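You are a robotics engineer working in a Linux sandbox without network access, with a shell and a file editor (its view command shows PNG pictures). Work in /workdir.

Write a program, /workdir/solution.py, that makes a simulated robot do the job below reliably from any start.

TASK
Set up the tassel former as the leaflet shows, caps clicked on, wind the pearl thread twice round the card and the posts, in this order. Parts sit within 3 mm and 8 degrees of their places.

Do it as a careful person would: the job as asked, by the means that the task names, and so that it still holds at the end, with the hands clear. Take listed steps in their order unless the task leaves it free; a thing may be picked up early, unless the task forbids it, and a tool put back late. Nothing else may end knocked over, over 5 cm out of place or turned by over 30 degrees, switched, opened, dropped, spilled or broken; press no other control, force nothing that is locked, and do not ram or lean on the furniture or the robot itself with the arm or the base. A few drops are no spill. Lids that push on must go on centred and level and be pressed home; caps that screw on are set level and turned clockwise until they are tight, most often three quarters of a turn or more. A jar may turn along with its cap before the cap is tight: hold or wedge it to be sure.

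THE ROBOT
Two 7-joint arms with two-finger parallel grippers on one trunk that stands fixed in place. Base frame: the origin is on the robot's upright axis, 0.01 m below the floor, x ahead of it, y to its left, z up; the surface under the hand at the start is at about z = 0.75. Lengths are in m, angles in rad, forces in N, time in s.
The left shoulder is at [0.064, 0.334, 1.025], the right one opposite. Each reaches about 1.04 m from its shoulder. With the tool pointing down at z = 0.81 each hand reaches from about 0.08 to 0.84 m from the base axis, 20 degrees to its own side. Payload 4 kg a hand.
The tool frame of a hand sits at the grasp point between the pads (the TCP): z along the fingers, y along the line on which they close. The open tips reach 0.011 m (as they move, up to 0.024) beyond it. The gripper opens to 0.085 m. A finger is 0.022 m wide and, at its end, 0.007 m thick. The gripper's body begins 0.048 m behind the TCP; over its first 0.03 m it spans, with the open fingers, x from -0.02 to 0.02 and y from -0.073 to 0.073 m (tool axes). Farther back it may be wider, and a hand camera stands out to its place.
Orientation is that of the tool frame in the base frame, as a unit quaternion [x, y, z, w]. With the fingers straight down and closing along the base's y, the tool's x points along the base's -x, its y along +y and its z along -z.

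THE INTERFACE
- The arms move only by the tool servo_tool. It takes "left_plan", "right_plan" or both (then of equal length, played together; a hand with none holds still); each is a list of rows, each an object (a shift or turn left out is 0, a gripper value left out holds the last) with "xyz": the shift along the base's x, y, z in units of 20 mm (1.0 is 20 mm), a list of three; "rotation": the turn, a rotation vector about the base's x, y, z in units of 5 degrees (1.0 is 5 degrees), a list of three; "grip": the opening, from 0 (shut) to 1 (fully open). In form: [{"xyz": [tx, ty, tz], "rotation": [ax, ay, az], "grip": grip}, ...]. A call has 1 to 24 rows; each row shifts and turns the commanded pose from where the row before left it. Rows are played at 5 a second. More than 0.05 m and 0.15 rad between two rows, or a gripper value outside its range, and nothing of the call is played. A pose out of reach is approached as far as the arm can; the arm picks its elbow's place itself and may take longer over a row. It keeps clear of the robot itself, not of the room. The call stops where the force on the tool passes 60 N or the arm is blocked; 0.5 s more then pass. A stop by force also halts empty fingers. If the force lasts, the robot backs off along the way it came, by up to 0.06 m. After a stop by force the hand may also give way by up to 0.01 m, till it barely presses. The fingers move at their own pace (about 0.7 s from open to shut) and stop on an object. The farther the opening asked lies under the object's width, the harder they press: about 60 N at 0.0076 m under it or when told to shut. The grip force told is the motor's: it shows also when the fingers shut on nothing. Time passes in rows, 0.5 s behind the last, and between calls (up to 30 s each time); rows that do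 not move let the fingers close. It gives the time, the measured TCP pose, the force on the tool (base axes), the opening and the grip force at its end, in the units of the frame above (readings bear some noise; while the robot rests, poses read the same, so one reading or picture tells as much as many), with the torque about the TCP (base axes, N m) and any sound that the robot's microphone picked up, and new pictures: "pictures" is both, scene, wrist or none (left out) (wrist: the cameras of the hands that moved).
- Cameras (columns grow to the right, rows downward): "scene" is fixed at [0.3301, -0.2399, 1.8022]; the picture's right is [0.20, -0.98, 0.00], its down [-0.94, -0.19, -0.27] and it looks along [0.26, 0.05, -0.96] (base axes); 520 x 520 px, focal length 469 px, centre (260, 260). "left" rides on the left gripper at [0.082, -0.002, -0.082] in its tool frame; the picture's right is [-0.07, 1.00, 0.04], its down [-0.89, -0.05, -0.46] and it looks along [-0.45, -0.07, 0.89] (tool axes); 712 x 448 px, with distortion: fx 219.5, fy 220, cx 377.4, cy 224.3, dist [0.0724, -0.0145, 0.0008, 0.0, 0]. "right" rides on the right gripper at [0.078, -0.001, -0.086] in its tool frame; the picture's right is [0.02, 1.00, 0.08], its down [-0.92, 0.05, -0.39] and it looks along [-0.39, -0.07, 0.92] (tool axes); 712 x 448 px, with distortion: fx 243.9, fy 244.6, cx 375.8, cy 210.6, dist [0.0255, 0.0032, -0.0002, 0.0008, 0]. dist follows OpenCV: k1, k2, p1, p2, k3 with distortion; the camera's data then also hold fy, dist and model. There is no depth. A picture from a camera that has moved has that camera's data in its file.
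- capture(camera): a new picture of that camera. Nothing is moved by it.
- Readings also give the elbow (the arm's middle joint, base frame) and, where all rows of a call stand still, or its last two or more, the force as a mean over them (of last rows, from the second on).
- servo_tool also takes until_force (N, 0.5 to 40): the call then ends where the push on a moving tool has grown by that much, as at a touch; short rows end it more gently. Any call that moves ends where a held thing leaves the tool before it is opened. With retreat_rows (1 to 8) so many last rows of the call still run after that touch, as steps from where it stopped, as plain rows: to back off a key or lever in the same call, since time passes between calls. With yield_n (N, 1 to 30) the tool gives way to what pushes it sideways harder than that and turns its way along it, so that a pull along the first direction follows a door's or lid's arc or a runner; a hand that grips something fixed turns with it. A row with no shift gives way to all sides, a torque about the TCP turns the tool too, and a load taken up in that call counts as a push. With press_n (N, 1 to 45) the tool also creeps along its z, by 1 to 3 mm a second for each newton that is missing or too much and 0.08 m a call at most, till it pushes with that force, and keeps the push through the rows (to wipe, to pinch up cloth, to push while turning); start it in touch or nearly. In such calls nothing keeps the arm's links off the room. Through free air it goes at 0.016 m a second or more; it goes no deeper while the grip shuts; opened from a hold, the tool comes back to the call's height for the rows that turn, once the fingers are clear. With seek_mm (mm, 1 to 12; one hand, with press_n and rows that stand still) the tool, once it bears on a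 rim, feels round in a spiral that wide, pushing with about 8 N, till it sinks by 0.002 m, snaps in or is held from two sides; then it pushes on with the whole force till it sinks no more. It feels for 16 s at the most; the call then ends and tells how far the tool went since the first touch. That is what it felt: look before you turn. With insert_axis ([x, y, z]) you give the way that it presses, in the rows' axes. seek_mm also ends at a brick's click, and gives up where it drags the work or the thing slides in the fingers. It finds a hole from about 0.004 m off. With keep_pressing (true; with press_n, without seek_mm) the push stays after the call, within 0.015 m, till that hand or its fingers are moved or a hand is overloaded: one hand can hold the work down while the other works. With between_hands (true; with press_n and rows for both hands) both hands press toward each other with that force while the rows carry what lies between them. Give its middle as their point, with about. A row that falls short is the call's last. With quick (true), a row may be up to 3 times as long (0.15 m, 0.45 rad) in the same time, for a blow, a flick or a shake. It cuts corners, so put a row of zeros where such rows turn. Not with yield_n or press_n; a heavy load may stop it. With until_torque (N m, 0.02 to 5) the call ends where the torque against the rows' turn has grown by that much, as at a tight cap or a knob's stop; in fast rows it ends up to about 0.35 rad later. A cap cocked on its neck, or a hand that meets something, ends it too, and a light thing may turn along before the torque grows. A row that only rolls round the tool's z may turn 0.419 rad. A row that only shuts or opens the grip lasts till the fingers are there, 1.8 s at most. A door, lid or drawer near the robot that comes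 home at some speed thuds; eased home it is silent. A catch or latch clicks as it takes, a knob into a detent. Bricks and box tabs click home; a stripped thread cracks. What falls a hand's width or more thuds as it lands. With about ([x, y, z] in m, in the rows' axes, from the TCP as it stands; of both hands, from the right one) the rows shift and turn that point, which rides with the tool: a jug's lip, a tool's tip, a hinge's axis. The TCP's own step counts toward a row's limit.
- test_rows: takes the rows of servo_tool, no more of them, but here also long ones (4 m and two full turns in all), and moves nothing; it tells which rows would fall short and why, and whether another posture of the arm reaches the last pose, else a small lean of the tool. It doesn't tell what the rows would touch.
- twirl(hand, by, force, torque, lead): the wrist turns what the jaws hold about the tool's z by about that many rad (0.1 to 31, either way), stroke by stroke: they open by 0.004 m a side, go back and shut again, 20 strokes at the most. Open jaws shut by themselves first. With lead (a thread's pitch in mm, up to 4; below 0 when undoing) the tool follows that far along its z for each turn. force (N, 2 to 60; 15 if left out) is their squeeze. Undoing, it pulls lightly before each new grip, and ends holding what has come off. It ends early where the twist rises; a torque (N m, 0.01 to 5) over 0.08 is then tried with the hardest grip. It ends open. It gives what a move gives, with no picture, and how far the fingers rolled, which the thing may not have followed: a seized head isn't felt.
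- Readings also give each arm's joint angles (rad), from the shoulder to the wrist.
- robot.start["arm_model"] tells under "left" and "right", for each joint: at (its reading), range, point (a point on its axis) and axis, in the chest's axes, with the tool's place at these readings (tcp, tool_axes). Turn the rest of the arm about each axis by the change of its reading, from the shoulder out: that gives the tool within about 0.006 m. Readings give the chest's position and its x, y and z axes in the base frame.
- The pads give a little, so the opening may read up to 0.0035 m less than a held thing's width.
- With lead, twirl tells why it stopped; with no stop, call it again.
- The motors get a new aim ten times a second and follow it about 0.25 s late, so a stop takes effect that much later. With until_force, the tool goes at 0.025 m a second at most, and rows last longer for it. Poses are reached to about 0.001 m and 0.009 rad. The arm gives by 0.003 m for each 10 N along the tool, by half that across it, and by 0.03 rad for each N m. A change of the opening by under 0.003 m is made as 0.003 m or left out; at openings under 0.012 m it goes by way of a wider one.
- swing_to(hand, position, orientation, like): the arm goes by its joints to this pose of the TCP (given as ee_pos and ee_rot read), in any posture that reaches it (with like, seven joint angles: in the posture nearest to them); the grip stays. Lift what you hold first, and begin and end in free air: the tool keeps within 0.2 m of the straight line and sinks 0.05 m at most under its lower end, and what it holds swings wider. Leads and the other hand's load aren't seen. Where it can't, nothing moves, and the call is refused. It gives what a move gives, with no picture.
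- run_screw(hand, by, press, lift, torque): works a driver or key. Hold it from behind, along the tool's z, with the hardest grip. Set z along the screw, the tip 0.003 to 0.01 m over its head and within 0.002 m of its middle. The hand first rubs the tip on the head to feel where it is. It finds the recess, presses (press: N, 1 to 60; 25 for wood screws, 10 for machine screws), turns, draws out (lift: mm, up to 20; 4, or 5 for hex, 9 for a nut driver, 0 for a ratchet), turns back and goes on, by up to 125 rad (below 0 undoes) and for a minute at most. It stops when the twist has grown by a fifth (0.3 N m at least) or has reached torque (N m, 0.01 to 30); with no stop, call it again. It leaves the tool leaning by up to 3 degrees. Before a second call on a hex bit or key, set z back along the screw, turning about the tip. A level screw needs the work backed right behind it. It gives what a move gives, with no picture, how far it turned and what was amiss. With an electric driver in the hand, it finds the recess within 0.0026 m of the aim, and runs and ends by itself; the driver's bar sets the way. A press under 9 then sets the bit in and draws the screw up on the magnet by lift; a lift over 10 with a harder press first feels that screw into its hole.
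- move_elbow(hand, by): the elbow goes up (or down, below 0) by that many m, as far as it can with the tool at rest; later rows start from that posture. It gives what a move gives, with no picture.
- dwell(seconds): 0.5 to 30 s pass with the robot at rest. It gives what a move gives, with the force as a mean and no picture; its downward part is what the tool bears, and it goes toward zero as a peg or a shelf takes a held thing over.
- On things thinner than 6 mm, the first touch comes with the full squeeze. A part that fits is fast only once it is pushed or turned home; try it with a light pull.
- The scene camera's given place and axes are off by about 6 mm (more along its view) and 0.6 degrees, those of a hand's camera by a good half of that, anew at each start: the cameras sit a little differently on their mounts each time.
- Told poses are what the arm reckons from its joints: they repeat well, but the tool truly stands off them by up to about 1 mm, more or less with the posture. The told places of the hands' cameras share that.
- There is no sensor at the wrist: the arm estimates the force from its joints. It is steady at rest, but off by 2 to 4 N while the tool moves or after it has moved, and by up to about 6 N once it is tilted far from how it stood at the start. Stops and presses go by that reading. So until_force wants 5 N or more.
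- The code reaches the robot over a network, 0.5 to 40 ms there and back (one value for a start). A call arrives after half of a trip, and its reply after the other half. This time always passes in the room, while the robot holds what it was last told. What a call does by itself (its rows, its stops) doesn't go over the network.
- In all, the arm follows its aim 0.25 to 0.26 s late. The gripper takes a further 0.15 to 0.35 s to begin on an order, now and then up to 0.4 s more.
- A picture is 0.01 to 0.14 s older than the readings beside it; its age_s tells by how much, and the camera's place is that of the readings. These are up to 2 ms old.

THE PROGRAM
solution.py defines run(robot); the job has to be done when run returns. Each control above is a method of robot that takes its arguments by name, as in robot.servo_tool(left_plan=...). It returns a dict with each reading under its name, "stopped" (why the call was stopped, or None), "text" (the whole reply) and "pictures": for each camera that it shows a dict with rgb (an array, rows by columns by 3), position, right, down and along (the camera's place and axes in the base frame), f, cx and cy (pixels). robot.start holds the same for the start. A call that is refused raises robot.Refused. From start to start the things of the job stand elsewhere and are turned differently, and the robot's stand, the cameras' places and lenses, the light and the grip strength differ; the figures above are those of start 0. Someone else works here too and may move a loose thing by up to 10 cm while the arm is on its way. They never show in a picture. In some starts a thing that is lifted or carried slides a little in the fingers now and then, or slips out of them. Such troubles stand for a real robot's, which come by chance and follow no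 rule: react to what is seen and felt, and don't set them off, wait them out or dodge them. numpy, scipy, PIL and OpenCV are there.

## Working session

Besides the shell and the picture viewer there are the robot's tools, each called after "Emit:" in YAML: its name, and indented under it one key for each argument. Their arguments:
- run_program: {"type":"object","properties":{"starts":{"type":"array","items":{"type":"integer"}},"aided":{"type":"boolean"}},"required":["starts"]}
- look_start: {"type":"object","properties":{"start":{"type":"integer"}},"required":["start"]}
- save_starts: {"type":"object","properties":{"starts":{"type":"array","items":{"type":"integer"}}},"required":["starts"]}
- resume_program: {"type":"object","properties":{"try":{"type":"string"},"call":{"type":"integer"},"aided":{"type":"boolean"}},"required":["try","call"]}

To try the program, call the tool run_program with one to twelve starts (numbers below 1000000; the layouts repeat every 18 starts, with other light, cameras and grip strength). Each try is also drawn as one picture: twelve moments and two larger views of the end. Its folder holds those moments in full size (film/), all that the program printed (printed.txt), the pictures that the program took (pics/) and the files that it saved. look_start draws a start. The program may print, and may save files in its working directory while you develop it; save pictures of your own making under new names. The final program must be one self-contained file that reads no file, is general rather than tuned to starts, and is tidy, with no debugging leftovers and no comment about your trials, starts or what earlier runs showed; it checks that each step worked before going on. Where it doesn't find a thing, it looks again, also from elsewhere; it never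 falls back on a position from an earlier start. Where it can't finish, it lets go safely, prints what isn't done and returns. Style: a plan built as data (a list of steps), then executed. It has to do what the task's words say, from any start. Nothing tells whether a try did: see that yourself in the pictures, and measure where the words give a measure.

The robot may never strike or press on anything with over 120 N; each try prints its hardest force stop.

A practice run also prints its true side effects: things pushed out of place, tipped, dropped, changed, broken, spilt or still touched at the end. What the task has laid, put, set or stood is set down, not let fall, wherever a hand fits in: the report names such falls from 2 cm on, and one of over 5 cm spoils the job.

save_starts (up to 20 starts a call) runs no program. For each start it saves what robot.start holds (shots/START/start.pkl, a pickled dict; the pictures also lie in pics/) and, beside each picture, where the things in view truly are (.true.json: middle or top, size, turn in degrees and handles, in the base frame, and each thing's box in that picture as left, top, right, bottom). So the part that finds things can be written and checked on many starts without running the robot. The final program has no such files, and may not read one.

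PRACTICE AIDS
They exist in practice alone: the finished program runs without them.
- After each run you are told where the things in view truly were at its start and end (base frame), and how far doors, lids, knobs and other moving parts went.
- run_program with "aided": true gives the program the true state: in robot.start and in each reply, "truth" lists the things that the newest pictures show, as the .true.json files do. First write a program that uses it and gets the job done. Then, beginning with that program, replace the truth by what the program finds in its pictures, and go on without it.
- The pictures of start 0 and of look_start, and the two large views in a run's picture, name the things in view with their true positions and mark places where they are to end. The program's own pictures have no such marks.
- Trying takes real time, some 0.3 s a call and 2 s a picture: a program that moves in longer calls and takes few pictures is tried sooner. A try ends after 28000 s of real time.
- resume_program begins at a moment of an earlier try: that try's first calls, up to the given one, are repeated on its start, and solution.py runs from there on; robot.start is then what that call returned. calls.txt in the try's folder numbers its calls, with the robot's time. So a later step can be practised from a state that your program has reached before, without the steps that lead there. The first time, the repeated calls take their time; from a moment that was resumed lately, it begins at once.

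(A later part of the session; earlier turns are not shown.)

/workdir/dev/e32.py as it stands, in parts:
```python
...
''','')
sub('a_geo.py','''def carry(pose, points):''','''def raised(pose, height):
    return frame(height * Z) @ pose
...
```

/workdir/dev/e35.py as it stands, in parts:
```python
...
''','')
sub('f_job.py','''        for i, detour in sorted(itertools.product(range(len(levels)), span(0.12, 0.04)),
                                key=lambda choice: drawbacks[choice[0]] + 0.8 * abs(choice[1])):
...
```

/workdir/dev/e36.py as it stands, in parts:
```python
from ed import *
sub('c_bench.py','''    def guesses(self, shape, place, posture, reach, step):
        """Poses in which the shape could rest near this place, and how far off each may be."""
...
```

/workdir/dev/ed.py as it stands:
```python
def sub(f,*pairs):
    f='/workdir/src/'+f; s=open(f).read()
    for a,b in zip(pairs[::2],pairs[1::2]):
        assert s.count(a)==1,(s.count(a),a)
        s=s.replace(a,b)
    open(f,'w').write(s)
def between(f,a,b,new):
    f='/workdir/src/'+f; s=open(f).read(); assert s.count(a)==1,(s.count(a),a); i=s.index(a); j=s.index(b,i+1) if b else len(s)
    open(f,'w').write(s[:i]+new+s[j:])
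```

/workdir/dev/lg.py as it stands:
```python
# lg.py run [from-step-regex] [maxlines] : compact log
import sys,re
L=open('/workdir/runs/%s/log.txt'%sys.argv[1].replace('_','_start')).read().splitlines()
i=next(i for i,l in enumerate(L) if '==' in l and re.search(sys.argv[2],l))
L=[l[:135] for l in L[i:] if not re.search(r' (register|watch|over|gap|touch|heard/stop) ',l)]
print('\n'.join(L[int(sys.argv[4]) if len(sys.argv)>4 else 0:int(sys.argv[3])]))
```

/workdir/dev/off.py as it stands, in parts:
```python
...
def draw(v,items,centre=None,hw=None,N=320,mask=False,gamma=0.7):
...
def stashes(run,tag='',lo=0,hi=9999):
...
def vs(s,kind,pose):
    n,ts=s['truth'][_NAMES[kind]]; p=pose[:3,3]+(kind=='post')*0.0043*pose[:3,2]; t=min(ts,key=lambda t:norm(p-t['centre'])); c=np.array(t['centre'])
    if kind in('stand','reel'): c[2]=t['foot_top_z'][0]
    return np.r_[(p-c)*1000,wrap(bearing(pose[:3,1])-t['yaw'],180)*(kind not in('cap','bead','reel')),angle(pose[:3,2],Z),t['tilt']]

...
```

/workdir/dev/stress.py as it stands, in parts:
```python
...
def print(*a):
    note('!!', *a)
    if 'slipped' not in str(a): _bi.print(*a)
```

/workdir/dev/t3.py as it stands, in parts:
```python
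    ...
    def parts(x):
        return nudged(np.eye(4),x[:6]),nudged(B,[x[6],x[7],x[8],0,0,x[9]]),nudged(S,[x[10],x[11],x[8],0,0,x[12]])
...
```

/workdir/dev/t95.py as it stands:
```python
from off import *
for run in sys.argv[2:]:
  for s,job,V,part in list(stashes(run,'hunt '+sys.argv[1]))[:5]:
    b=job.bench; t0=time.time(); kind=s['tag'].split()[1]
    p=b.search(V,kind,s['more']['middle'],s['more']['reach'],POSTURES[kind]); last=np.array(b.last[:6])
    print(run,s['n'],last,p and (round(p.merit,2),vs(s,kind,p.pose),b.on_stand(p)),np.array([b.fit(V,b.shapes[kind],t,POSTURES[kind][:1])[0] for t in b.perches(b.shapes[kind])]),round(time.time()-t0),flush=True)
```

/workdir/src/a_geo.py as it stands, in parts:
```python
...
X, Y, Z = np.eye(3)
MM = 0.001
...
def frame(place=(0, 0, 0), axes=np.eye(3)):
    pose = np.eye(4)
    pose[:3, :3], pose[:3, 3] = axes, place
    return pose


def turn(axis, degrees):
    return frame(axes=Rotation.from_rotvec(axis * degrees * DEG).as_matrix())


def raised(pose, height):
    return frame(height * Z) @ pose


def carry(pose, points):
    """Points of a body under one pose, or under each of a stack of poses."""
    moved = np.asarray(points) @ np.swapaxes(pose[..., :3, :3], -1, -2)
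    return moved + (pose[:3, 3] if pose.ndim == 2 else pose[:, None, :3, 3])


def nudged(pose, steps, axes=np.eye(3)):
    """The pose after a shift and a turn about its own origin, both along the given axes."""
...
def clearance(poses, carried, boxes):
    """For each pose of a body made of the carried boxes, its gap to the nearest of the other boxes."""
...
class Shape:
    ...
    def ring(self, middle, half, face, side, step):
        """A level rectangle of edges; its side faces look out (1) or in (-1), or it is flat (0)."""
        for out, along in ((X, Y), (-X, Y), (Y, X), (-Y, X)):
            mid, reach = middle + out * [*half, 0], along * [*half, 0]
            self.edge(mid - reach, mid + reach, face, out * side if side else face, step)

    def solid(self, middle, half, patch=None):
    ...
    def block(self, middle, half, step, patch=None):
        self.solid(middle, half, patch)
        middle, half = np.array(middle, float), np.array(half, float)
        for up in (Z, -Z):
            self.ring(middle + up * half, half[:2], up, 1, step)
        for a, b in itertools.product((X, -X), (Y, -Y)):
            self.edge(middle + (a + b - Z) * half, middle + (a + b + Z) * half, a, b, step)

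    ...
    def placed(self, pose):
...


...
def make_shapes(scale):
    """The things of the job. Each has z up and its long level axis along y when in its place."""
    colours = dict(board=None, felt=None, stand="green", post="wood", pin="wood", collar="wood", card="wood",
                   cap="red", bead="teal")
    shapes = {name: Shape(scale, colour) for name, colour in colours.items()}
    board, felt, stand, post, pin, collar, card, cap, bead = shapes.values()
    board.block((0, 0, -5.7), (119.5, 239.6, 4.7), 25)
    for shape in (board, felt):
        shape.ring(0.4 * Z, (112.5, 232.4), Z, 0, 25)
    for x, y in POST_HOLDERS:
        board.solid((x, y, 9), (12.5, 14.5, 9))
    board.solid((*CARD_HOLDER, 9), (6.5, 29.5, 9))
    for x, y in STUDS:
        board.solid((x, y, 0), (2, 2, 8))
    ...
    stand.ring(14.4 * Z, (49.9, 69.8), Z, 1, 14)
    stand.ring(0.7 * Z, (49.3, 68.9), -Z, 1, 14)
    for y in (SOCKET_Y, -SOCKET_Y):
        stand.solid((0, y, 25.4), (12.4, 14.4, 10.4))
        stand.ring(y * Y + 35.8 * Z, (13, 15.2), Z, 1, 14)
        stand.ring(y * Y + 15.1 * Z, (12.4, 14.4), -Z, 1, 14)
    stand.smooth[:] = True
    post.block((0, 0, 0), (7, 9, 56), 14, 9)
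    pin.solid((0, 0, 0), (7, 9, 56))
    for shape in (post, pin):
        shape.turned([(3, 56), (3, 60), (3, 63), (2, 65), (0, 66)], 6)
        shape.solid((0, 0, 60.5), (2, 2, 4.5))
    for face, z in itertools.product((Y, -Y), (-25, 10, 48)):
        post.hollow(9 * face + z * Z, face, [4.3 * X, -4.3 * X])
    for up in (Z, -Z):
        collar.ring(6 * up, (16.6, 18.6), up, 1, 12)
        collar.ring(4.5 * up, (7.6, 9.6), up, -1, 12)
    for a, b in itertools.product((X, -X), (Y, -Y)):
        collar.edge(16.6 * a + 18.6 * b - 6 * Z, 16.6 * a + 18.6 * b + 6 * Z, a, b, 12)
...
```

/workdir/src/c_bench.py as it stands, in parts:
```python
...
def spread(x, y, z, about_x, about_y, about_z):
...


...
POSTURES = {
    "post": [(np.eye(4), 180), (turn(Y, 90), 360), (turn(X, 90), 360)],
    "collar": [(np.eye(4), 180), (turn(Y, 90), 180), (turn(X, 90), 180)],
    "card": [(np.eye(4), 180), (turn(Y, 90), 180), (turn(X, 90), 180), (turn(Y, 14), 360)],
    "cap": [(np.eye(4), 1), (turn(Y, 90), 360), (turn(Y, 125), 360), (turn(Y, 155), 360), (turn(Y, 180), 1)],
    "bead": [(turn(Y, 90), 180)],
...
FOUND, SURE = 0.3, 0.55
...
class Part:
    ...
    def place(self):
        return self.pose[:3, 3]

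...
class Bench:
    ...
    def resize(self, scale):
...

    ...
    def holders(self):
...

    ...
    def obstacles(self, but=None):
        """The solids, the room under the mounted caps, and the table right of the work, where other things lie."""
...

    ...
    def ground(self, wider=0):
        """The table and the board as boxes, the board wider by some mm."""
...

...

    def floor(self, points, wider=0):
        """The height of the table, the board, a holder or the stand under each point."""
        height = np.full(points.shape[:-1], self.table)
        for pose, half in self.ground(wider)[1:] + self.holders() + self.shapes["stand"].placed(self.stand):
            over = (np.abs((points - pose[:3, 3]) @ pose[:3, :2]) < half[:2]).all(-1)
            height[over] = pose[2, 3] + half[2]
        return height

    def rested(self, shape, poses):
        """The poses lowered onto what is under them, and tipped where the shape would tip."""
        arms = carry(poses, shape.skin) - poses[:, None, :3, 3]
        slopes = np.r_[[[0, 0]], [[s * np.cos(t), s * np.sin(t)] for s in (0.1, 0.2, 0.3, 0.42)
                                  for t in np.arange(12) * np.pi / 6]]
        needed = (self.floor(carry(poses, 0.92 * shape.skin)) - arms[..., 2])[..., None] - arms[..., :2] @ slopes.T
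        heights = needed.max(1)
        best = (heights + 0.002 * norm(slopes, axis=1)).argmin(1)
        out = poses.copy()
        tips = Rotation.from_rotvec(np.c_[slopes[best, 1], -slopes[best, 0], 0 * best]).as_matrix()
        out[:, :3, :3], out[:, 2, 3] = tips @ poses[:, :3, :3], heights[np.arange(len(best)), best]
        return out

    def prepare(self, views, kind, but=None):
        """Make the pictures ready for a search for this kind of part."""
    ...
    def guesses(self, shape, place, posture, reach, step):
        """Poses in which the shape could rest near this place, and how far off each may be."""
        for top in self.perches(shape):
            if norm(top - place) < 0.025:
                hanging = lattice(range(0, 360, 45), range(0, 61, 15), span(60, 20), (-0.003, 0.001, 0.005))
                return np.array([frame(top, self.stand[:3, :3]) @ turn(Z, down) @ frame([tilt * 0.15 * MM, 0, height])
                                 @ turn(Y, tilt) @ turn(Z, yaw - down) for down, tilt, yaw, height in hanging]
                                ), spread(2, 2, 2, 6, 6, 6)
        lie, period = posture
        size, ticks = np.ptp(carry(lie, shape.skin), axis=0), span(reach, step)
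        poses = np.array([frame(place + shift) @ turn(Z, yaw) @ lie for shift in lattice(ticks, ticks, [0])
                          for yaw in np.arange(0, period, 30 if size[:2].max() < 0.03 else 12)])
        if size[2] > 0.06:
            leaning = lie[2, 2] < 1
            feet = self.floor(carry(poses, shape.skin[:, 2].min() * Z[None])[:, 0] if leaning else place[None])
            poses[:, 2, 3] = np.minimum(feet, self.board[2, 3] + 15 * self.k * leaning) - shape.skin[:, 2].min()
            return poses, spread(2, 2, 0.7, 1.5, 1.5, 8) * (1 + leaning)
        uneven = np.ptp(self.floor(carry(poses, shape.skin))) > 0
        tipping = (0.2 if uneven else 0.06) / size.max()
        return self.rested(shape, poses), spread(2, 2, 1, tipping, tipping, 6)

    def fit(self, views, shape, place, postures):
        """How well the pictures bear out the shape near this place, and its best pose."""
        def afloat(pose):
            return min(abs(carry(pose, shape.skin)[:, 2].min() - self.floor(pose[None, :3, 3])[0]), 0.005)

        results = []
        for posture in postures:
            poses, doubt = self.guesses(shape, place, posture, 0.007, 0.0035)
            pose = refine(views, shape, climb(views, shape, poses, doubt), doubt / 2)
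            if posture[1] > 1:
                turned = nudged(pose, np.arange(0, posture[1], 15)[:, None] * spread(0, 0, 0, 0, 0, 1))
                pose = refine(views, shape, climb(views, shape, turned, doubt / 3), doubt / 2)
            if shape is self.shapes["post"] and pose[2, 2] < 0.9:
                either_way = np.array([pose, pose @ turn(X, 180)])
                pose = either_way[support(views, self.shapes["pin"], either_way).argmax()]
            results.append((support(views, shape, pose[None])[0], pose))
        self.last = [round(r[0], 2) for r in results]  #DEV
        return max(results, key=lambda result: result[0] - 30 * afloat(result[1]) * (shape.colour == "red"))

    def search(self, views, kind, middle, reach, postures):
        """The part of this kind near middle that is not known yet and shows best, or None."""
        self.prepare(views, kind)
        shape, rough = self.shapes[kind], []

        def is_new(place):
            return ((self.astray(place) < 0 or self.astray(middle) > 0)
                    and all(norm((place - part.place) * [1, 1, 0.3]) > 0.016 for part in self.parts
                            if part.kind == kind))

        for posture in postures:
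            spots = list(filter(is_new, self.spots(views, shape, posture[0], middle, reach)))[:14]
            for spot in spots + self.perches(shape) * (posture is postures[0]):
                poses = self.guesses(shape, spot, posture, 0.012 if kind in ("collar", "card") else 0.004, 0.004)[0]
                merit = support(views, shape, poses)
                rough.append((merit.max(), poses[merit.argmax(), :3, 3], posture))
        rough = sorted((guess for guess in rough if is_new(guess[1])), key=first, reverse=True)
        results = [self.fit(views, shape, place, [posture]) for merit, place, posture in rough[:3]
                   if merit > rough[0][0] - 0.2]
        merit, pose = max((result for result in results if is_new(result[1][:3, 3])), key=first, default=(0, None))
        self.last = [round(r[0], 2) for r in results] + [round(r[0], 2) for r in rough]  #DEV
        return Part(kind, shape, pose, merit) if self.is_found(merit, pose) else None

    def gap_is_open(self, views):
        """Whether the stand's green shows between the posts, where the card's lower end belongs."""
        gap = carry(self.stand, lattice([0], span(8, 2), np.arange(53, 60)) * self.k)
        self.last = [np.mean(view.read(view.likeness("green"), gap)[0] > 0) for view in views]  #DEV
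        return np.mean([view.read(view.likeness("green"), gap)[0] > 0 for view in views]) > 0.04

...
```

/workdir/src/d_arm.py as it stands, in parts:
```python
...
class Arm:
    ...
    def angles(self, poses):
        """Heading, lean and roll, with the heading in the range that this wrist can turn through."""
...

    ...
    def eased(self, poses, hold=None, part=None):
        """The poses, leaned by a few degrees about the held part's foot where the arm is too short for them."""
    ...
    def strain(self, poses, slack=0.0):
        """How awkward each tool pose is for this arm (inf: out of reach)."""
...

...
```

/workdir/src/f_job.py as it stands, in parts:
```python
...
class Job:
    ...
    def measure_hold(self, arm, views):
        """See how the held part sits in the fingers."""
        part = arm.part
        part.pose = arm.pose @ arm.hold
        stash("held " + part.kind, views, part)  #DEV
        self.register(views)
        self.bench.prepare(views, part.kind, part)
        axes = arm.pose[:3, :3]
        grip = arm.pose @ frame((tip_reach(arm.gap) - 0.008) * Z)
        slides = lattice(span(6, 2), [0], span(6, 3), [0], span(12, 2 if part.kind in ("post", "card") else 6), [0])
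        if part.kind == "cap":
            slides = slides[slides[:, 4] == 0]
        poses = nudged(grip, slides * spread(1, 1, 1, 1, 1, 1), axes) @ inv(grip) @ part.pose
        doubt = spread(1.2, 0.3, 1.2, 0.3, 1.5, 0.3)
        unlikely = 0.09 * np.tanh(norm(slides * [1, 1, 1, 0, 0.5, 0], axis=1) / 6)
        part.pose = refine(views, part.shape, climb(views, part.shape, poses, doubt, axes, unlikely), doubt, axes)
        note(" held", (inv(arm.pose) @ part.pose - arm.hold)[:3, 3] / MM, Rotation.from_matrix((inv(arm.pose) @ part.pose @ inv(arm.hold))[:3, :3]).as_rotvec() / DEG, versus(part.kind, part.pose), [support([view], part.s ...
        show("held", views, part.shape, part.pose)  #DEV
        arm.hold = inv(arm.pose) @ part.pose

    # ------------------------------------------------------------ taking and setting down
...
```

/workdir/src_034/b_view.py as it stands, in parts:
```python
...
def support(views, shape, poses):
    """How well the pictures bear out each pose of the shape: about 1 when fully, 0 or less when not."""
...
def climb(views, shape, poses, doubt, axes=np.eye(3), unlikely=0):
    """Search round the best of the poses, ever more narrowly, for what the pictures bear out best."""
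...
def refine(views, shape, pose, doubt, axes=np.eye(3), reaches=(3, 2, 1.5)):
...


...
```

View /workdir/v/a.png

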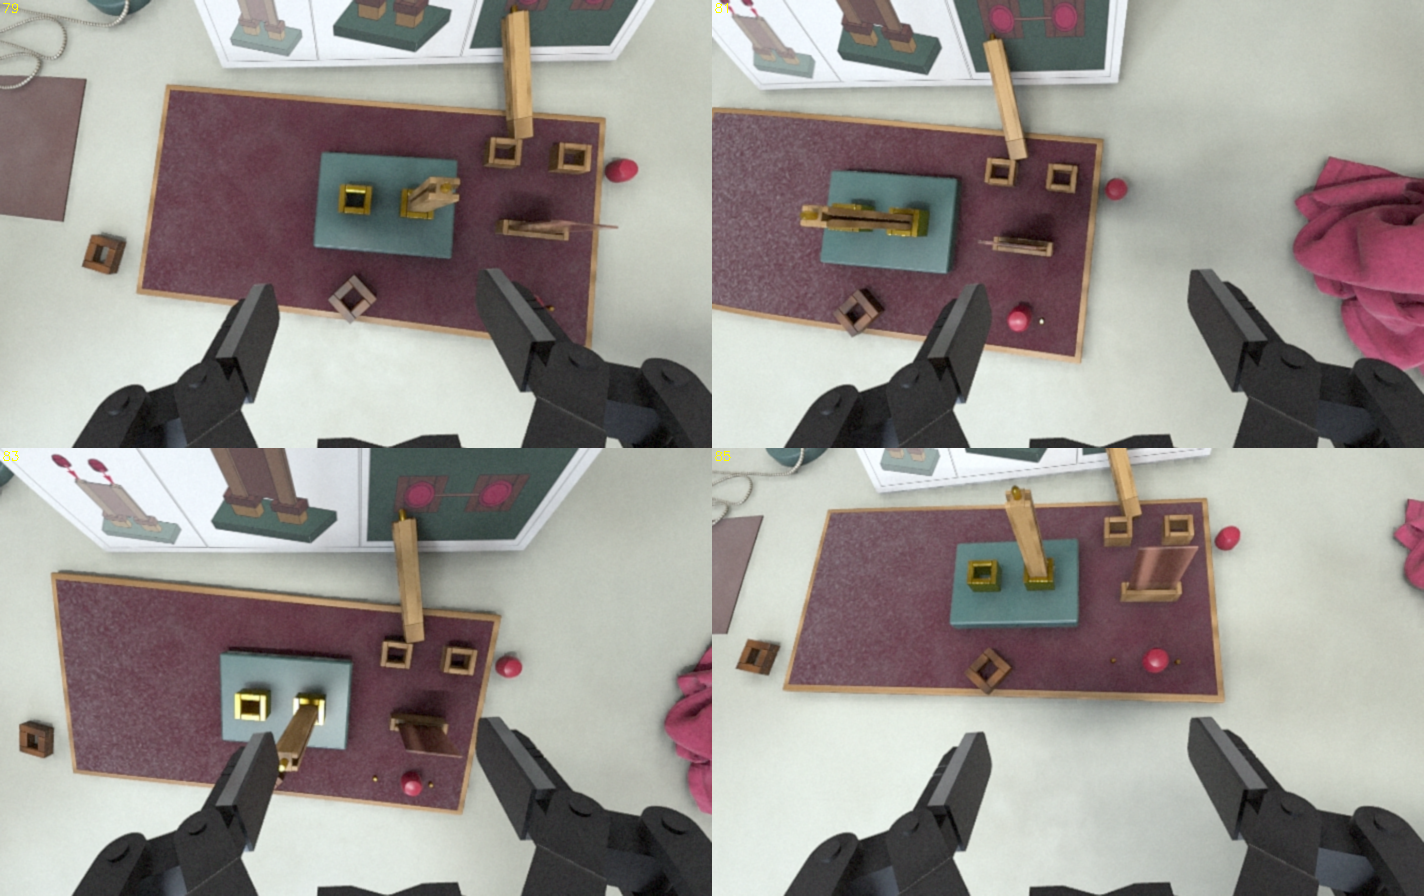

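```bash
cd /workdir/dev && cat > e37.py <<'EOF'
from ed import *
sub('a_geo.py','''post="wood", pin="wood", collar="wood", card="wood",
                   cap="red", bead="teal")''','''post="wood", pin="wood", ends="wood", collar="wood",
                   card="wood", cap="red", bead="teal")''',
'post, pin, collar, card','post, pin, ends, collar, card',
'''    pin.solid((0, 0, 0), (7, 9, 56))
''','''    pin.solid((0, 0, 0), (7, 9, 56))
    ends.solid((0, 0, 0), (7, 9, 56), 6)
''',
'''    for up in (Z, -Z):
        collar.ring(6 * up''','''    for up in (Z, -Z):
        ends.ring(56 * up, (7, 9), up, 1, 5)
        collar.ring(6 * up''',
'''    """The things of the job. Each has z up and its long level axis along y when in its place."""
''','''    """The things of the job, and some details of them. Each has z up and its long level axis along y."""
''')
between('c_bench.py','    def floor(self','    def rested','''    def floor(self, points, wider=0, holders=True):
        """The height of the table, the board, the stand, or a holder or socket under each point."""
        height = np.full(points.shape[:-1], self.table)
        boxes = self.ground(wider)[1:] + self.shapes["stand"].placed(self.stand) + self.holders()
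        for pose, half in boxes if holders else boxes[:2]:
            over = (np.abs((points - pose[:3, 3]) @ pose[:3, :2]) < half[:2]).all(-1)
            height[over] = pose[2, 3] + half[2]
        return height

''')
sub('c_bench.py','''        needed = (self.floor(carry(poses, 0.92 * shape.skin)) - arms[..., 2])[..., None] - arms[..., :2] @ slopes.T
        heights = needed.max(1)
''','''        points = carry(poses, 0.92 * shape.skin)
        under = self.floor(points)
        for sheet, half in self.leaflet:
            _, aside, above = np.moveaxis((points - sheet[:3, 3]) @ sheet[:3, :3], -1, 0)
            under = np.maximum(under, (points[..., 2] - (above - half[2]) / sheet[2, 2]) * (np.abs(aside) < half[1]))
        heights = ((under - arms[..., 2])[..., None] - arms[..., :2] @ slopes.T).max(1)
''',
'''            feet = self.floor(carry(poses, shape.skin[:, 2].min() * Z[None])[:, 0] if leaning else place[None])
            poses[:, 2, 3] = np.minimum(feet, self.board[2, 3] + 15 * self.k * leaning) - shape.skin[:, 2].min()
''','''            feet = carry(poses, shape.skin[:, 2].min() * Z[None])[:, 0]
            poses[:, 2, 3] = self.floor(feet, holders=False) - shape.skin[:, 2].min()
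''',
'''    def gap_is_open(self''','''    def slippage(self, views, post):
        """How far along itself a held post stands off this pose, going by where its ends are seen."""
        shifts = np.arange(-26, 19) * MM
        poses = np.array([post @ frame(shift * Z) for shift in shifts])
        merits = sum(support(views, self.shapes[name], poses) for name in ("post", "ends"))
        return shifts[(merits + 0.02 * (shifts == 0)).argmax()]

    def gap_is_open(self''')
sub('f_job.py','''        part.pose = refine(views, part.shape, climb(views, part.shape, poses, doubt, axes, unlikely), doubt, axes)
''','''        part.pose = refine(views, part.shape, climb(views, part.shape, poses, doubt, axes, unlikely), doubt, axes)
        slid = self.bench.slippage(views, part.pose) if part.kind == "post" else 0
        if abs(slid) > 0.0025:
            part.pose = refine(views, part.shape, part.pose @ frame(slid * Z), doubt / 2, axes)
''')
EOF
python3 e37.py; timeout 570 python3 t95.py post 040_210 040_209 039_206
```

```text
040_210 83 [0.35 0.2  0.18 0.1  0.09 0.07] (np.float64(0.35), array([ 0.69,  2.08, -4.21, 36.27, 79.08, 73.  ]), np.False_) [] 5
040_210 98 [0.78 0.55 0.15 0.28 0.24 0.08] (np.float64(0.78), array([ 0.97,  1.69, -0.54,  0.09, 73.3 , 73.  ]), np.False_) [] 12
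040_210 113 [0.44 0.15 0.05 0.09 0.06 0.01] (np.float64(0.44), array([-20.06,  -3.01,  -8.11,  -0.21,  79.67,  73.  ]), np.False_) [] 6
040_210 129 [0.23 0.24 0.12 0.12 0.05 0.05] None [] 5
040_210 145 [0.28 0.08 0.26 0.08 0.04 0.03] None [] 5
040_209 59 [ 0.86  0.84  0.51  0.01 -0.07 -0.08] (np.float64(0.86), array([-0.91, -0.13, -0.56, -0.08,  0.33,  0.  ]), np.False_) [] 5
040_209 115 [ 0.77  0.48  0.1   0.   -0.01 -0.02] (np.float64(0.77), array([-0.84, -0.4 , -0.25, -0.23,  0.22,  0.  ]), np.False_) [] 3
039_206 256 [ 0.26  0.37  0.18  0.13 -0.04 -0.06] (np.float64(0.37), array([ 11.15,  -0.97,  -5.96,   0.47, 112.99, 113.  ]), np.False_) [] 4
039_206 279 [ 0.27 -0.11 -0.08 -0.03 -0.11 -0.12] None [] 5
```

```bash
cd /workdir/dev && grep -l "hunt post" ../runs/0[1-4]*/log.txt | while read f; do r=$(echo $f | sed 's/.*runs.//;s/_start/_/;s/.log.txt//'); grep -h "inspect post" $f | grep -v "t[0-9]/[0-9]>" | head -3 | sed "s/^/$r /"; done | cut -c1-110
```

```text
010_0 #87 inspect post [0.77 0.49] <0.7 0.7 0.3 y0 t90/90>
010_0 #95 inspect post [0.66 0.44] <7.5 -4.2 -0.4 y0 t90/90>
010_0 #103 inspect post [0.71 0.45] <0.7 0.5 -0.1 y0 t90/90>
012_5 #82 inspect post [0.65 0.44] <1.2 1.4 -0.5 y0 t90/90>
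012_5 #92 inspect post [0.66 0.44] <1.0 1.3 -0.9 y0 t90/90>
012_5 #101 inspect post [0.63 0.42] <1.3 1.8 -1.1 y0 t90/90>
013_17 #295 inspect post [-0.06] <-74.3 -45.4 43.7 y-11 t1/100>
013_17 #299 inspect post [0.62 0.40] <-7.4 2.7 0.5 y0 t100/100>
013_17 #312 inspect post [-0.20] <-50.0 -2.6 42.9 y53 t4/108>
015_27 #306 inspect post [-0.17] <-42.2 -10.0 26.6 y-39 t1/78>
015_27 #310 inspect post [0.03] <38.1 10.0 16.3 y20 t0/76>
015_27 #321 inspect post [-0.17] <-53.8 8.8 25.2 y-53 t4/76>
018_2 #92 inspect post [-0.26 0.89 0.42] <-0.2 0.1 -0.7 y1 t68/68>
018_29 #87 inspect post [0.62 0.37] <-0.5 -0.2 -0.3 y-0 t90/90>
018_29 #104 inspect post [0.89 0.44] <0.4 -0.2 -0.6 y-0 t90/90>
018_34 #92 inspect post [0.81 0.15] <0.8 -0.1 -1.1 y0 t90/90>
018_34 #106 inspect post [0.73 0.45] <0.2 -0.2 -0.6 y0 t90/90>
018_50 #91 inspect post [0.66 1.14] <0.4 -1.5 -0.1 y-1 t97/98>
018_50 #109 inspect post [0.64 1.16] <-0.1 0.3 -0.5 y20 t90/90>
021_1008 #114 inspect post [0.86 0.56] <1.1 -0.7 -1.4 y0 t90/90>
021_1008 #126 inspect post [0.87 0.54] <1.1 -0.6 -0.2 y0 t89/90>
021_1008 #139 inspect post [0.86 0.54] <0.9 -0.6 -0.6 y0 t89/90>
021_139 #88 inspect post [0.65 0.42] <0.6 0.6 -0.4 y0 t90/90>
021_139 #103 inspect post [0.89 0.48] <0.8 0.4 -0.0 y0 t90/90>
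021_139 #117 inspect post [0.87 0.57] <0.6 -0.3 -0.5 y-0 t90/90>
022_18 #107 inspect post [0.91 0.53] <0.4 -0.3 -0.4 y-0 t90/90>
022_18 #119 inspect post [0.88 0.50] <-0.1 -0.8 -0.8 y-0 t90/90>
022_23 #117 inspect post [0.70 1.11] <0.1 -0.5 -1.6 y-88 t90/90>
022_23 #129 inspect post [-0.09 -0.09] <11.1 -12.7 -5.6 y-69 t90/90>
022_23 #133 inspect post [0.61 1.14] <-1.2 -0.6 -1.6 y68 t90/90>
023_23 #96 inspect post [0.85 0.48] <0.0 -1.5 -1.3 y-0 t89/90>
023_23 #107 inspect post [-0.16 -0.34] <17.2 -3.6 -4.0 y18 t90/90>
023_23 #111 inspect post [0.94 0.68] <0.1 -0.7 -2.6 y-1 t90/90>
036_3004 #48 inspect post [0.61 1.14] <0.1 -0.8 -0.6 y81 t90/90>
036_3004 #58 inspect post [0.58 1.07] <0.9 0.1 -1.3 y79 t90/90>
036_3004 #87 inspect post [0.55 1.09] <0.6 -0.6 -0.7 y-90 t90/90>
039_200 #92 inspect post [0.65 1.04] <1.1 2.0 0.6 y-78 t90/90>
039_200 #121 inspect post [0.64 1.04] <0.4 2.7 0.9 y-78 t90/90>
039_200 #152 inspect post [0.62 1.02] <0.4 2.1 0.8 y-88 t90/90>
039_201 #89 inspect post [0.36 0.71] <2.8 10.2 -1.4 y-1 t76/105>
039_201 #116 inspect post [0.64 0.53] <0.7 1.4 -1.8 y-0 t83/81>
039_201 #133 inspect post [0.76 0.52] <-0.1 0.4 0.9 y-0 t80/80>
039_203 #96 inspect post [0.72 0.46] <0.6 -0.6 -0.5 y0 t83/84>
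039_203 #120 inspect post [0.72 0.41] <0.7 0.2 -0.7 y-1 t83/84>
039_203 #145 inspect post [0.72 0.38] <0.5 -0.1 0.5 y-0 t84/84>
039_204 #130 inspect post [0.85 0.56] <0.9 0.7 0.2 y-0 t90/90>
039_204 #146 inspect post [-0.25 -0.31] <-24.2 -0.4 0.2 y-21 t90/90>
039_204 #152 inspect post [1.10 0.68] <0.9 0.1 -0.1 y0 t90/90>
039_205 #90 inspect post [0.54 0.93] <0.2 0.3 -0.3 y-10 t90/90>
039_205 #112 inspect post [0.56 0.93] <-0.8 -0.5 -0.4 y-31 t90/90>
039_205 #127 inspect post [0.65 1.24] <-0.1 -0.2 -0.3 y-3 t90/90>
039_206 #246 inspect post [-0.23] <-37.8 7.1 41.7 y56 t0/113>
039_207 #96 inspect post [0.68 0.53] <-1.3 -0.4 -0.6 y0 t90/90>
039_207 #121 inspect post [0.66 0.51] <-1.0 -0.7 -0.8 y0 t90/90>
039_207 #136 inspect post [1.07 0.59] <0.1 0.6 -0.4 y-0 t90/90>
040_210 #102 inspect post [0.27 0.12] <1.2 -5.9 -18.5 y-9 t95/73>
040_210 #117 inspect post [0.15 0.05] <-16.2 5.7 -18.1 y13 t95/73>
040_210 #133 inspect post [0.19 0.03] <-22.1 2.1 -14.9 y11 t92/73>
040_211 #86 inspect post [0.58 1.12] <-0.5 1.4 -0.4 y-80 t90/90>
040_213 #89 inspect post [0.86 0.48] <0.4 -1.1 -0.8 y0 t90/90>
040_213 #111 inspect post [0.77 0.46] <0.6 -0.7 -1.3 y-0 t90/90>
040_213 #127 inspect post [1.25 0.74] <0.3 -0.6 -1.2 y0 t90/90>
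040_214 #274 inspect post [0.10] <175.0 68.7 3.9 y-35 t2/90>
040_214 #278 inspect post [-0.04 0.05] <90.4 -18.9 -33.6 y-22 t90/90>
040_214 #282 inspect post [0.48 1.03] <0.3 0.5 0.1 y24 t90/90>
040_215 #86 inspect post [-0.02 0.64 0.94] <3.0 3.7 -7.2 y6 t79/70>
040_215 #113 inspect post [0.77 0.55] <1.7 0.6 0.4 y-0 t90/90>
040_215 #129 inspect post [0.75 0.53] <2.0 0.9 -0.2 y0 t90/90>
```

```bash
cd /workdir/dev && cat > t99.py <<'EOF'
from off import *
C=[('010_0',95),('013_17',299),('013_17',312),('015_27',306),('015_27',321),('018_2',92),('018_50',91),('039_201',85),('039_201',89),('039_201',116),('039_203',96),('039_204',187),('039_206',246),('039_206',256),('040_210',83),('040_210',102),('040_210',113),('040_210',117),('040_210',129),('040_210',133),('040_210',145),('040_215',82),('040_215',86),('040_214',148)]
for run,n in C[int(sys.argv[1])::2]:
  for s,job,V,part in stashes(run,' post',n-1,n+1):
    if s['tag'].split()[0] not in('hunt','inspect'): continue
    b=job.bench; b.resize(b.scale); t0=time.time(); sh=b.shapes['post']
    if part:
        b.parts.remove(part); b.prepare(V,'post'); m,pose=b.fit(V,sh,part.place,POSTURES['post'][1:])
        if m<SURE:
            p=b.search(V,'post',part.place,.14,POSTURES['post'])
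            if p and (p.merit>m+.1 or m<FOUND): m,pose=p.merit,p.pose
    else:
        p=b.search(V,'post',s['more']['middle'],s['more']['reach'],POSTURES['post']); m,pose=(p.merit,p.pose) if p else (0,None)
    print(run,s['n'],s['tag'][:4],'%.2f'%m,pose is not None and vs(s,'post',pose).round(1),round(time.time()-t0),flush=True)
EOF
cat > two.sh <<'EOF'
#!/bin/bash
(timeout 570 python3 $1 0 > /tmp/o1.txt 2>&1 &  timeout 570 python3 $1 1 > /tmp/o2.txt 2>&1; wait); sort /tmp/o1.txt /tmp/o2.txt
EOF
chmod +x two.sh; ./two.sh t99.py
```

```text
010_0 95 insp 0.61 [ 0.6  0.7 -0.4  0.1 90.  90. ] 2
013_17 299 insp 0.58 [  1.3  -1.5  -4.7   0.9  94.4 100. ] 1
013_17 312 insp 0.33 [  1.4  -0.9  -1.  -69.6 109.  108. ] 5
015_27 306 insp 0.53 [-6.7 -0.7 -3.5 -5.2 83.8 76. ] 5
015_27 321 insp 0.12 [-38.6  -1.5  -8.8  -2.6  85.2  76. ] 4
018_2 92 insp 0.89 [-0.6  0.  -0.5  0.8 67.8 68. ] 2
018_50 91 insp 1.14 [ 0.4 -1.5 -0.1 -1.5 97.5 98. ] 1
039_201 116 insp 0.64 [ 0.7  1.4 -1.8 -0.2 83.  81. ] 2
039_201 85 hunt 0.76 [  2.8   9.6  -2.3  -2.4  76.  105. ] 2
039_201 89 insp 0.71 [  2.8  10.2  -1.4  -1.   76.1 105. ] 2
039_203 96 insp 0.72 [ 0.6 -0.6 -0.5  0.  83.  84. ] 2
039_204 187 hunt 0.46 [ 0.9  3.  -6.2 -7.4 75.9 75. ] 12
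039_206 246 insp 0.11 [-26.7   1.9   7.  -12.6  88.6 113. ] 4
039_206 256 hunt 0.34 [ 11.   -1.   -5.7   0.1 112.8 113. ] 4
040_210 102 insp 0.82 [ 0.6  1.5 -0.3 -2.1 73.  73. ] 2
040_210 113 hunt 0.34 [-20.4  -2.6 -11.2  -0.3  78.   73. ] 4
040_210 117 insp 0.14 [-16.5   6.1 -19.   13.8  95.8  73. ] 5
040_210 129 hunt 0.34 [-16.   -2.2 -11.9  -1.7  79.4  73. ] 4
040_210 133 insp 0.17 [-16.1   5.9 -17.8  12.5  93.2  73. ] 4
040_210 145 hunt 0.53 [-17.9  -1.9  -7.    0.1  75.7  73. ] 4
040_210 83 hunt 0.35 [ 0.7  2.1 -4.2 36.3 79.1 73. ] 4
040_214 148 hunt 0.00 False 5
040_215 86 insp 0.94 [ 3.   3.7 -7.2  6.3 79.  70. ] 1
```

```bash
cd /workdir/dev && grep -n "slippage\|holders=False" ../src/*.py | cut -c1-140; cat > e38.py <<'EOF'
from ed import *
sub('c_bench.py','''                either_way = np.array([pose, pose @ turn(X, 180)])
                pose = either_way[support(views, self.shapes["pin"], either_way).argmax()]
''','''                pose = self.fit_fallen_post(views, pose)
''',
'''    def search(self, views''','''    def fit_fallen_post(self, views, pose):
        """A better pose for a post that may be propped up, rolled, or the other way round."""
        post, chance = self.shapes["post"], np.random.default_rng(0)
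        for width in (1, 0.6, 0.3):
            axes, doubt = pose[:3, :3], spread(1.5, 1.5, 3, 2, 2, 8)
            poses = nudged(pose, chance.normal(size=(1500, 6)) * spread(7, 7, 12, 9, 9, 50) * width, axes)
            other = refine(views, post, climb(views, post, poses, doubt, axes), doubt / 2, axes)
            merits = support(views, post, np.array([pose, other]))
            pose = other if merits[1] > merits[0] + 0.05 else pose
        either_way = np.array([pose, pose @ turn(X, 180)])
        return either_way[support(views, self.shapes["pin"], either_way).argmax()]

    def search(self, views''')
EOF
python3 e38.py && ./two.sh t99.py
```

```text
../src/c_bench.py:269:            poses[:, 2, 3] = self.floor(feet, holders=False) - shape.skin[:, 2].min()
../src/c_bench.py:317:    def slippage(self, views, post):
../src/f_job.py:284:        slid = self.bench.slippage(views, part.pose) if part.kind == "post" else 0
010_0 95 insp 0.61 [ 0.6  0.7 -0.4  0.1 89.9 90. ] 5
013_17 299 insp 0.81 [ -1.4   0.3  -0.3   0.2 100.  100. ] 5
013_17 312 insp 0.74 [ -0.8  -0.5  -1.2   0.2 108.1 108. ] 5
015_27 306 insp 0.76 [ 0.4  0.3 -0.5  0.3 78.5 78. ] 5
015_27 321 insp 0.77 [-0.1  0.3 -0.9 -0.4 75.8 76. ] 5
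018_2 92 insp 0.89 [-0.6  0.  -0.5  0.8 67.8 68. ] 5
018_50 91 insp 1.14 [ 0.4 -1.5 -0.1 -1.5 97.5 98. ] 5
039_201 116 insp 0.74 [-0.3  0.8  1.1 -0.1 81.9 81. ] 5
039_201 85 hunt 0.76 [  2.8   9.6  -2.3  -2.4  76.  105. ] 5
039_201 89 insp 0.72 [  3.7   9.4  -2.4  21.7  74.6 105. ] 5
039_203 96 insp 0.72 [ 0.6 -0.6 -0.5  0.  83.  84. ] 5
039_204 187 hunt 0.92 [-0.2  1.9 -0.9 -0.4 75.5 75. ] 19
039_206 246 insp 0.75 [ -0.1  -0.7  -1.2   0.5 113.2 113. ] 5
039_206 256 hunt 0.66 [ -0.6  -0.7  -0.8   0.6 113.3 113. ] 6
040_210 102 insp 1.05 [ 0.5  1.5 -0.5  0.4 72.8 73. ] 5
040_210 113 hunt 0.85 [ 1.   1.7 -0.6  0.3 73.1 73. ] 9
040_210 117 insp 1.06 [ 0.8  1.5 -0.4  0.4 72.6 73. ] 5
040_210 129 hunt 0.84 [ 0.5  1.7  0.2  1.  72.4 73. ] 9
040_210 133 insp 1.12 [ 0.7  1.3  0.   0.4 72.7 73. ] 5
040_210 145 hunt 0.83 [ 0.4  1.7 -0.   0.6 72.5 73. ] 8
040_210 83 hunt 0.88 [ 0.7  1.5 -0.5  0.3 72.8 73. ] 6
040_214 148 hunt 0.00 False 4
040_215 86 insp 1.09 [ 0.8  0.4  0.2 -2.7 69.9 70. ] 4
```

```bash
cd /workdir/dev && cat > t100.py <<'EOF'
from off import *
ims=[]
for s,job,V,part in stashes('039_201','inspect post',88,90):
    b=job.bench; b.resize(b.scale); b.parts.remove(part); b.prepare(V,'post'); m,pose=b.fit(V,b.shapes['post'],part.place,POSTURES['post'][1:])
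    ims+=[draw(v,[(b.shapes['post'],pose)],pose[:3,3],0.08,400) for v in V]
    for f in (0,180):
        P=np.array([pose@frame(d*MM*Z)@turn(X,f) for d in range(-12,13,2)])
        for n in('post','pin','ends'): print(f,n,support(V,b.shapes[n],P))
    print(s['truth']['grooved post'])
for s,job,V,part in stashes('040_214','hunt post',147,149):
    ims+=[draw(v,[],job.bench.stand[:3,3],0.15,400) for v in V[:2]]
sheet(ims,4)
EOF
python3 t100.py | cut -c1-600
```

```text
0 post [0.57 0.6  0.61 0.63 0.64 0.67 0.72 0.71 0.71 0.72 0.63 0.61 0.64]
0 pin [ 0.14  0.1   0.09  0.03 -0.08 -0.17 -0.13 -0.15 -0.17 -0.24 -0.27 -0.2  -0.08]
0 ends [-0.21 -0.18 -0.21 -0.21 -0.2  -0.05  0.06 -0.02 -0.03  0.03  0.07  0.02 -0.01]
180 post [0.45 0.44 0.43 0.47 0.47 0.51 0.56 0.55 0.56 0.62 0.67 0.74 0.78]
180 pin [-0.21 -0.29 -0.32 -0.26 -0.22 -0.26 -0.29 -0.28 -0.25 -0.23 -0.25 -0.2  -0.08]
180 ends [-0.21 -0.18 -0.21 -0.21 -0.2  -0.05  0.06 -0.02 -0.03  0.03  0.07  0.02 -0.01]
(89, [{'name': 'grooved post', 'centre': [0.676, -0.212, 0.765], 'size': [0.017, 0.013, 0.115], 'yaw': -88.0, 'tilt': 105, 'foot_top_z': [0.741, 0.789]}, {'name': 'grooved post', 'centre': [0.617, -0.147, 0.816], 'size': [0.017, 0.013, 0.115], 'yaw': 94.0, 'tilt': 0, 'foot_top_z': [0.758, 0.874]}])
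```

View /workdir/v/a.png

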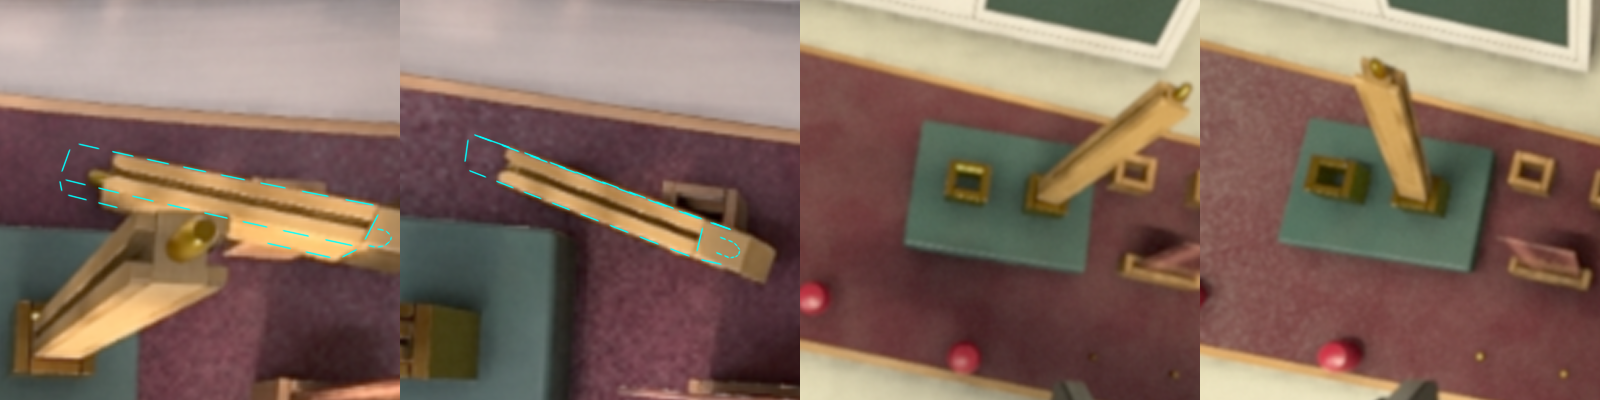

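```bash
cd /workdir/dev && cat > e39.py <<'EOF'
from ed import *
sub('c_bench.py','''            if shape is self.shapes["post"] and pose[2, 2] < 0.9:
''','''            if shape is self.shapes["post"] and (pose[2, 2] < 0.9 or support(views, shape, pose[None])[0] < SURE):
''',
'''* width, axes)
            other''','''* width, axes)
            poses[::3] = poses[::3] @ turn(X, 180)
            other''')
EOF
python3 e39.py && ./two.sh t99.py; python3 lg.py 040_209 "cap clicked on the left" 24 | cut -c1-130
```

```text
010_0 95 insp 0.61 [ 0.4  0.8 -0.5  0.1 89.6 90. ] 8
013_17 299 insp 0.82 [ -1.3   0.3  -0.3   0.2  99.8 100. ] 8
013_17 312 insp 0.74 [ -0.7  -0.4  -1.2   0.2 108.  108. ] 7
015_27 306 insp 0.76 [ 0.4  0.3 -0.6  0.2 78.4 78. ] 7
015_27 321 insp 0.77 [-0.1  0.2 -1.  -0.4 75.6 76. ] 8
018_2 92 insp 0.89 [-0.3  0.1 -0.7  0.7 67.7 68. ] 8
018_50 91 insp 1.14 [ 0.5 -1.6 -0.3 -2.2 97.9 98. ] 7
039_201 116 insp 0.74 [-0.1  0.8  0.7  0.4 80.7 81. ] 7
039_201 85 hunt 0.98 [  0.5   0.5   0.    0.1 105.  105. ] 8
039_201 89 insp 0.93 [  0.5   0.9   0.4   1.6 104.6 105. ] 8
039_203 96 insp 0.72 [ 0.6 -0.6 -0.5  0.  83.  84. ] 8
039_204 187 hunt 0.92 [-0.2  1.8 -1.   0.3 74.9 75. ] 36
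039_206 246 insp 0.75 [ -0.1  -0.7  -1.2   0.5 113.2 113. ] 7
039_206 256 hunt 0.66 [ -0.4  -0.7  -1.2   0.6 113.2 113. ] 13
040_210 102 insp 1.05 [ 0.6  1.5 -0.5  0.4 73.  73. ] 7
040_210 113 hunt 0.86 [ 0.9  1.7 -0.7  0.4 72.8 73. ] 18
040_210 117 insp 1.06 [ 0.7  1.5 -0.4  0.4 72.6 73. ] 8
040_210 129 hunt 0.85 [ 0.6  1.6 -0.   0.6 73.3 73. ] 17
040_210 133 insp 1.12 [ 0.6  1.3 -0.1  0.4 72.7 73. ] 8
040_210 145 hunt 0.84 [ 0.3  1.6 -0.3  0.4 73.2 73. ] 17
040_210 83 hunt 0.88 [ 0.7  1.6 -0.4  0.4 72.8 73. ] 16
040_214 148 hunt 0.65 [ 0.6  0.3 -0.7  0.1 18.4 18. ] 17
040_215 86 insp 1.09 [ 0.9  0.9 -0.1 -2.9 70.6 70. ] 7
#325 == cap clicked on the left post
#331 inspect cap [0.85 1.15 1.14 1.16 0.86] <0.3 -0.0 -1.4 y-0 t112/110>
#331  plan False right 8.8 [-5.1 -5.0 13.9] 17.8 36.7 0
#338 TEST: fingers opened on purpose cap [-191.0 35.6 69.6]
#339 !! cap clicked on the left post: the cap slipped out of the fingers
#344  SEATED cap <-11.1 54.1 -0.6 y0 t1/0> [2.3 -0.50 1.70] [-0.47]
#351 hunt cap [0.86 0.72 0.52 0.51 0.51 0.49] <-0.8 0.7 -0.9 y0 t91/90>
#359 inspect cap [0.57 0.83 0.40 0.44 0.43] <-0.9 0.8 -0.6 y0 t91/90>
#359  plan True right 3.6 [19.3 -30.0 0.00] 60.7 36.7 0
#368 !! cap clicked on the left post: there is no free way for the left hand
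#380  SEATED cap <-10.8 54.2 -1.4 y0 t1/0> [2.7 -0.14 0.94] [-0.45]
#387 inspect cap [0.55 0.83 0.39 0.42 0.42] <-0.8 0.2 -0.6 y0 t91/90>
#387  plan True right 3.7 [19.6 -30.0 0.00] 60.7 36.7 0
#396 !! cap clicked on the left post: there is no free way for the left hand
#409  SEATED cap <-13.8 53.9 -1.3 y0 t0/0> [-0.25 -0.66 1.10] [-0.48]
#416 inspect cap [0.56 0.84 0.43 0.42 0.42] <-0.7 0.4 -0.7 y0 t92/90>
#416  plan False right 4.2 [20.7 -25.0 0.00] 67.0 36.7 0
#435 inspect cap [1.06 0.95 0.87 0.89 0.91] <-0.8 -0.5 -1.8 y-0 t1/0>
#435  plan True right 0.97 [63.1 20.0 0.16] 19.4 36.7 0
#445  held [0.60 -0.37 -0.59] [-0.01 -0.25 -0.16] <-0.9 0.8 -0.4 y-0 t1/1> [0.83 0.28]
#447  lower [0 0] 6 left 2.8 entry 8.5 [0.01 0.53] [-0.20 1.10 0.60]
#452  press True [2.1 0.60 0.52] [-0.70 1.30 21.6] None
#462  SEATED cap <-0.2 0.5 -2.2 y-0 t0/0> [0.58 -0.08 0.09] [1.05]
#462 == thread wound twice round the finished former
```

```bash
cd /workdir/dev && cat > t101.py <<'EOF'
from off import *
for s,job,V,part in stashes('040_209','noway'):
    arm=getattr(job,s['more']['arm']); goal=s['more']['goal']; b=job.bench
    print(arm.pose[:3,3],arm.angles(arm.pose),goal[:3,3],arm.angles(goal),'other',arm.other.pose[:3,3],arm.other.angles(arm.other.pose),b.table)
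    P=np.array([raised(goal,h) for h in np.arange(0,.2,.02)])
    print(arm.strain(arm.eased(P),0.04),clearance(P,arm.boxes(),b.obstacles()+arm.other.placed())*1000,clearance(P,arm.boxes(),b.ground())*1000)
    for h in (0,.05,.1):
        w=np.array(arm.between(arm.pose,raised(goal,h),0.03))
        print(h,arm.strain(arm.eased(w),0.06),clearance(w,arm.boxes(),b.obstacles())*1000,clearance(w,arm.boxes(),arm.other.placed())*1000)
    break
EOF
python3 t101.py
```

```text
[0.47 0.42 0.99] [-0.25 21.79 -0.07] [ 0.53 -0.11  0.83] [ 3.36 74.    0.  ] other [ 0.69 -0.07  0.9 ] [-16.43  60.67   0.16] 0.731496410537868
[0.53 0.49 0.44 0.4  0.37 0.32 0.28 0.26 0.25 0.25] [ 34.67  32.93  31.32  16.47   4.88 -10.95 -25.   -25.08 -25.13 -25.19] [ 66.26  86.26 100.   100.   100.   100.   100.   100.   100.   100.  ]
0 [0.13 0.25 0.39 0.54 0.67 0.79 0.87 0.9  0.87 0.78 0.69 0.64 0.62 0.55 0.5  0.51 0.53 0.54 0.53] [100.   100.   100.   100.   100.   100.   100.   100.   100.   100.   100.   100.   100.   100.   100.   100.    77.13  56.5   43.82] [100.   100.   100.   100.   100.   100.    94.48  69.35  43.98  18.63  -0.28 -28.88 -30.17 -40.67 -33.82 -28.08 -18.77   6.31  34.67]
0.05 [0.13 0.23 0.35 0.48 0.59 0.69 0.76 0.78 0.75 0.68 0.59 0.53 0.44 0.36 0.32 0.32 0.36 0.4  0.42] [100.   100.   100.   100.   100.   100.   100.   100.   100.   100.   100.   100.   100.   100.   100.   100.   100.   100.    93.82] [100.   100.   100.   100.   100.   100.    90.67  65.19  39.52  13.68  -0.98 -25.04 -23.04 -46.09 -68.23 -50.49 -22.16   4.35  22.73]
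0.1 [0.12 0.21 0.31 0.42 0.52 0.59 0.64 0.66 0.63 0.57 0.49 0.43 0.32 0.23 0.18 0.2  0.24 0.3  0.32] [100. 100. 100. 100. 100. 100. 100. 100. 100. 100. 100. 100. 100. 100. 100. 100. 100. 100. 100.] [100.   100.   100.   100.   100.   100.    90.72  63.59  36.5    9.44 -17.22 -26.91 -47.87 -44.16 -54.69 -45.46 -30.81 -12.81 -10.95]
```

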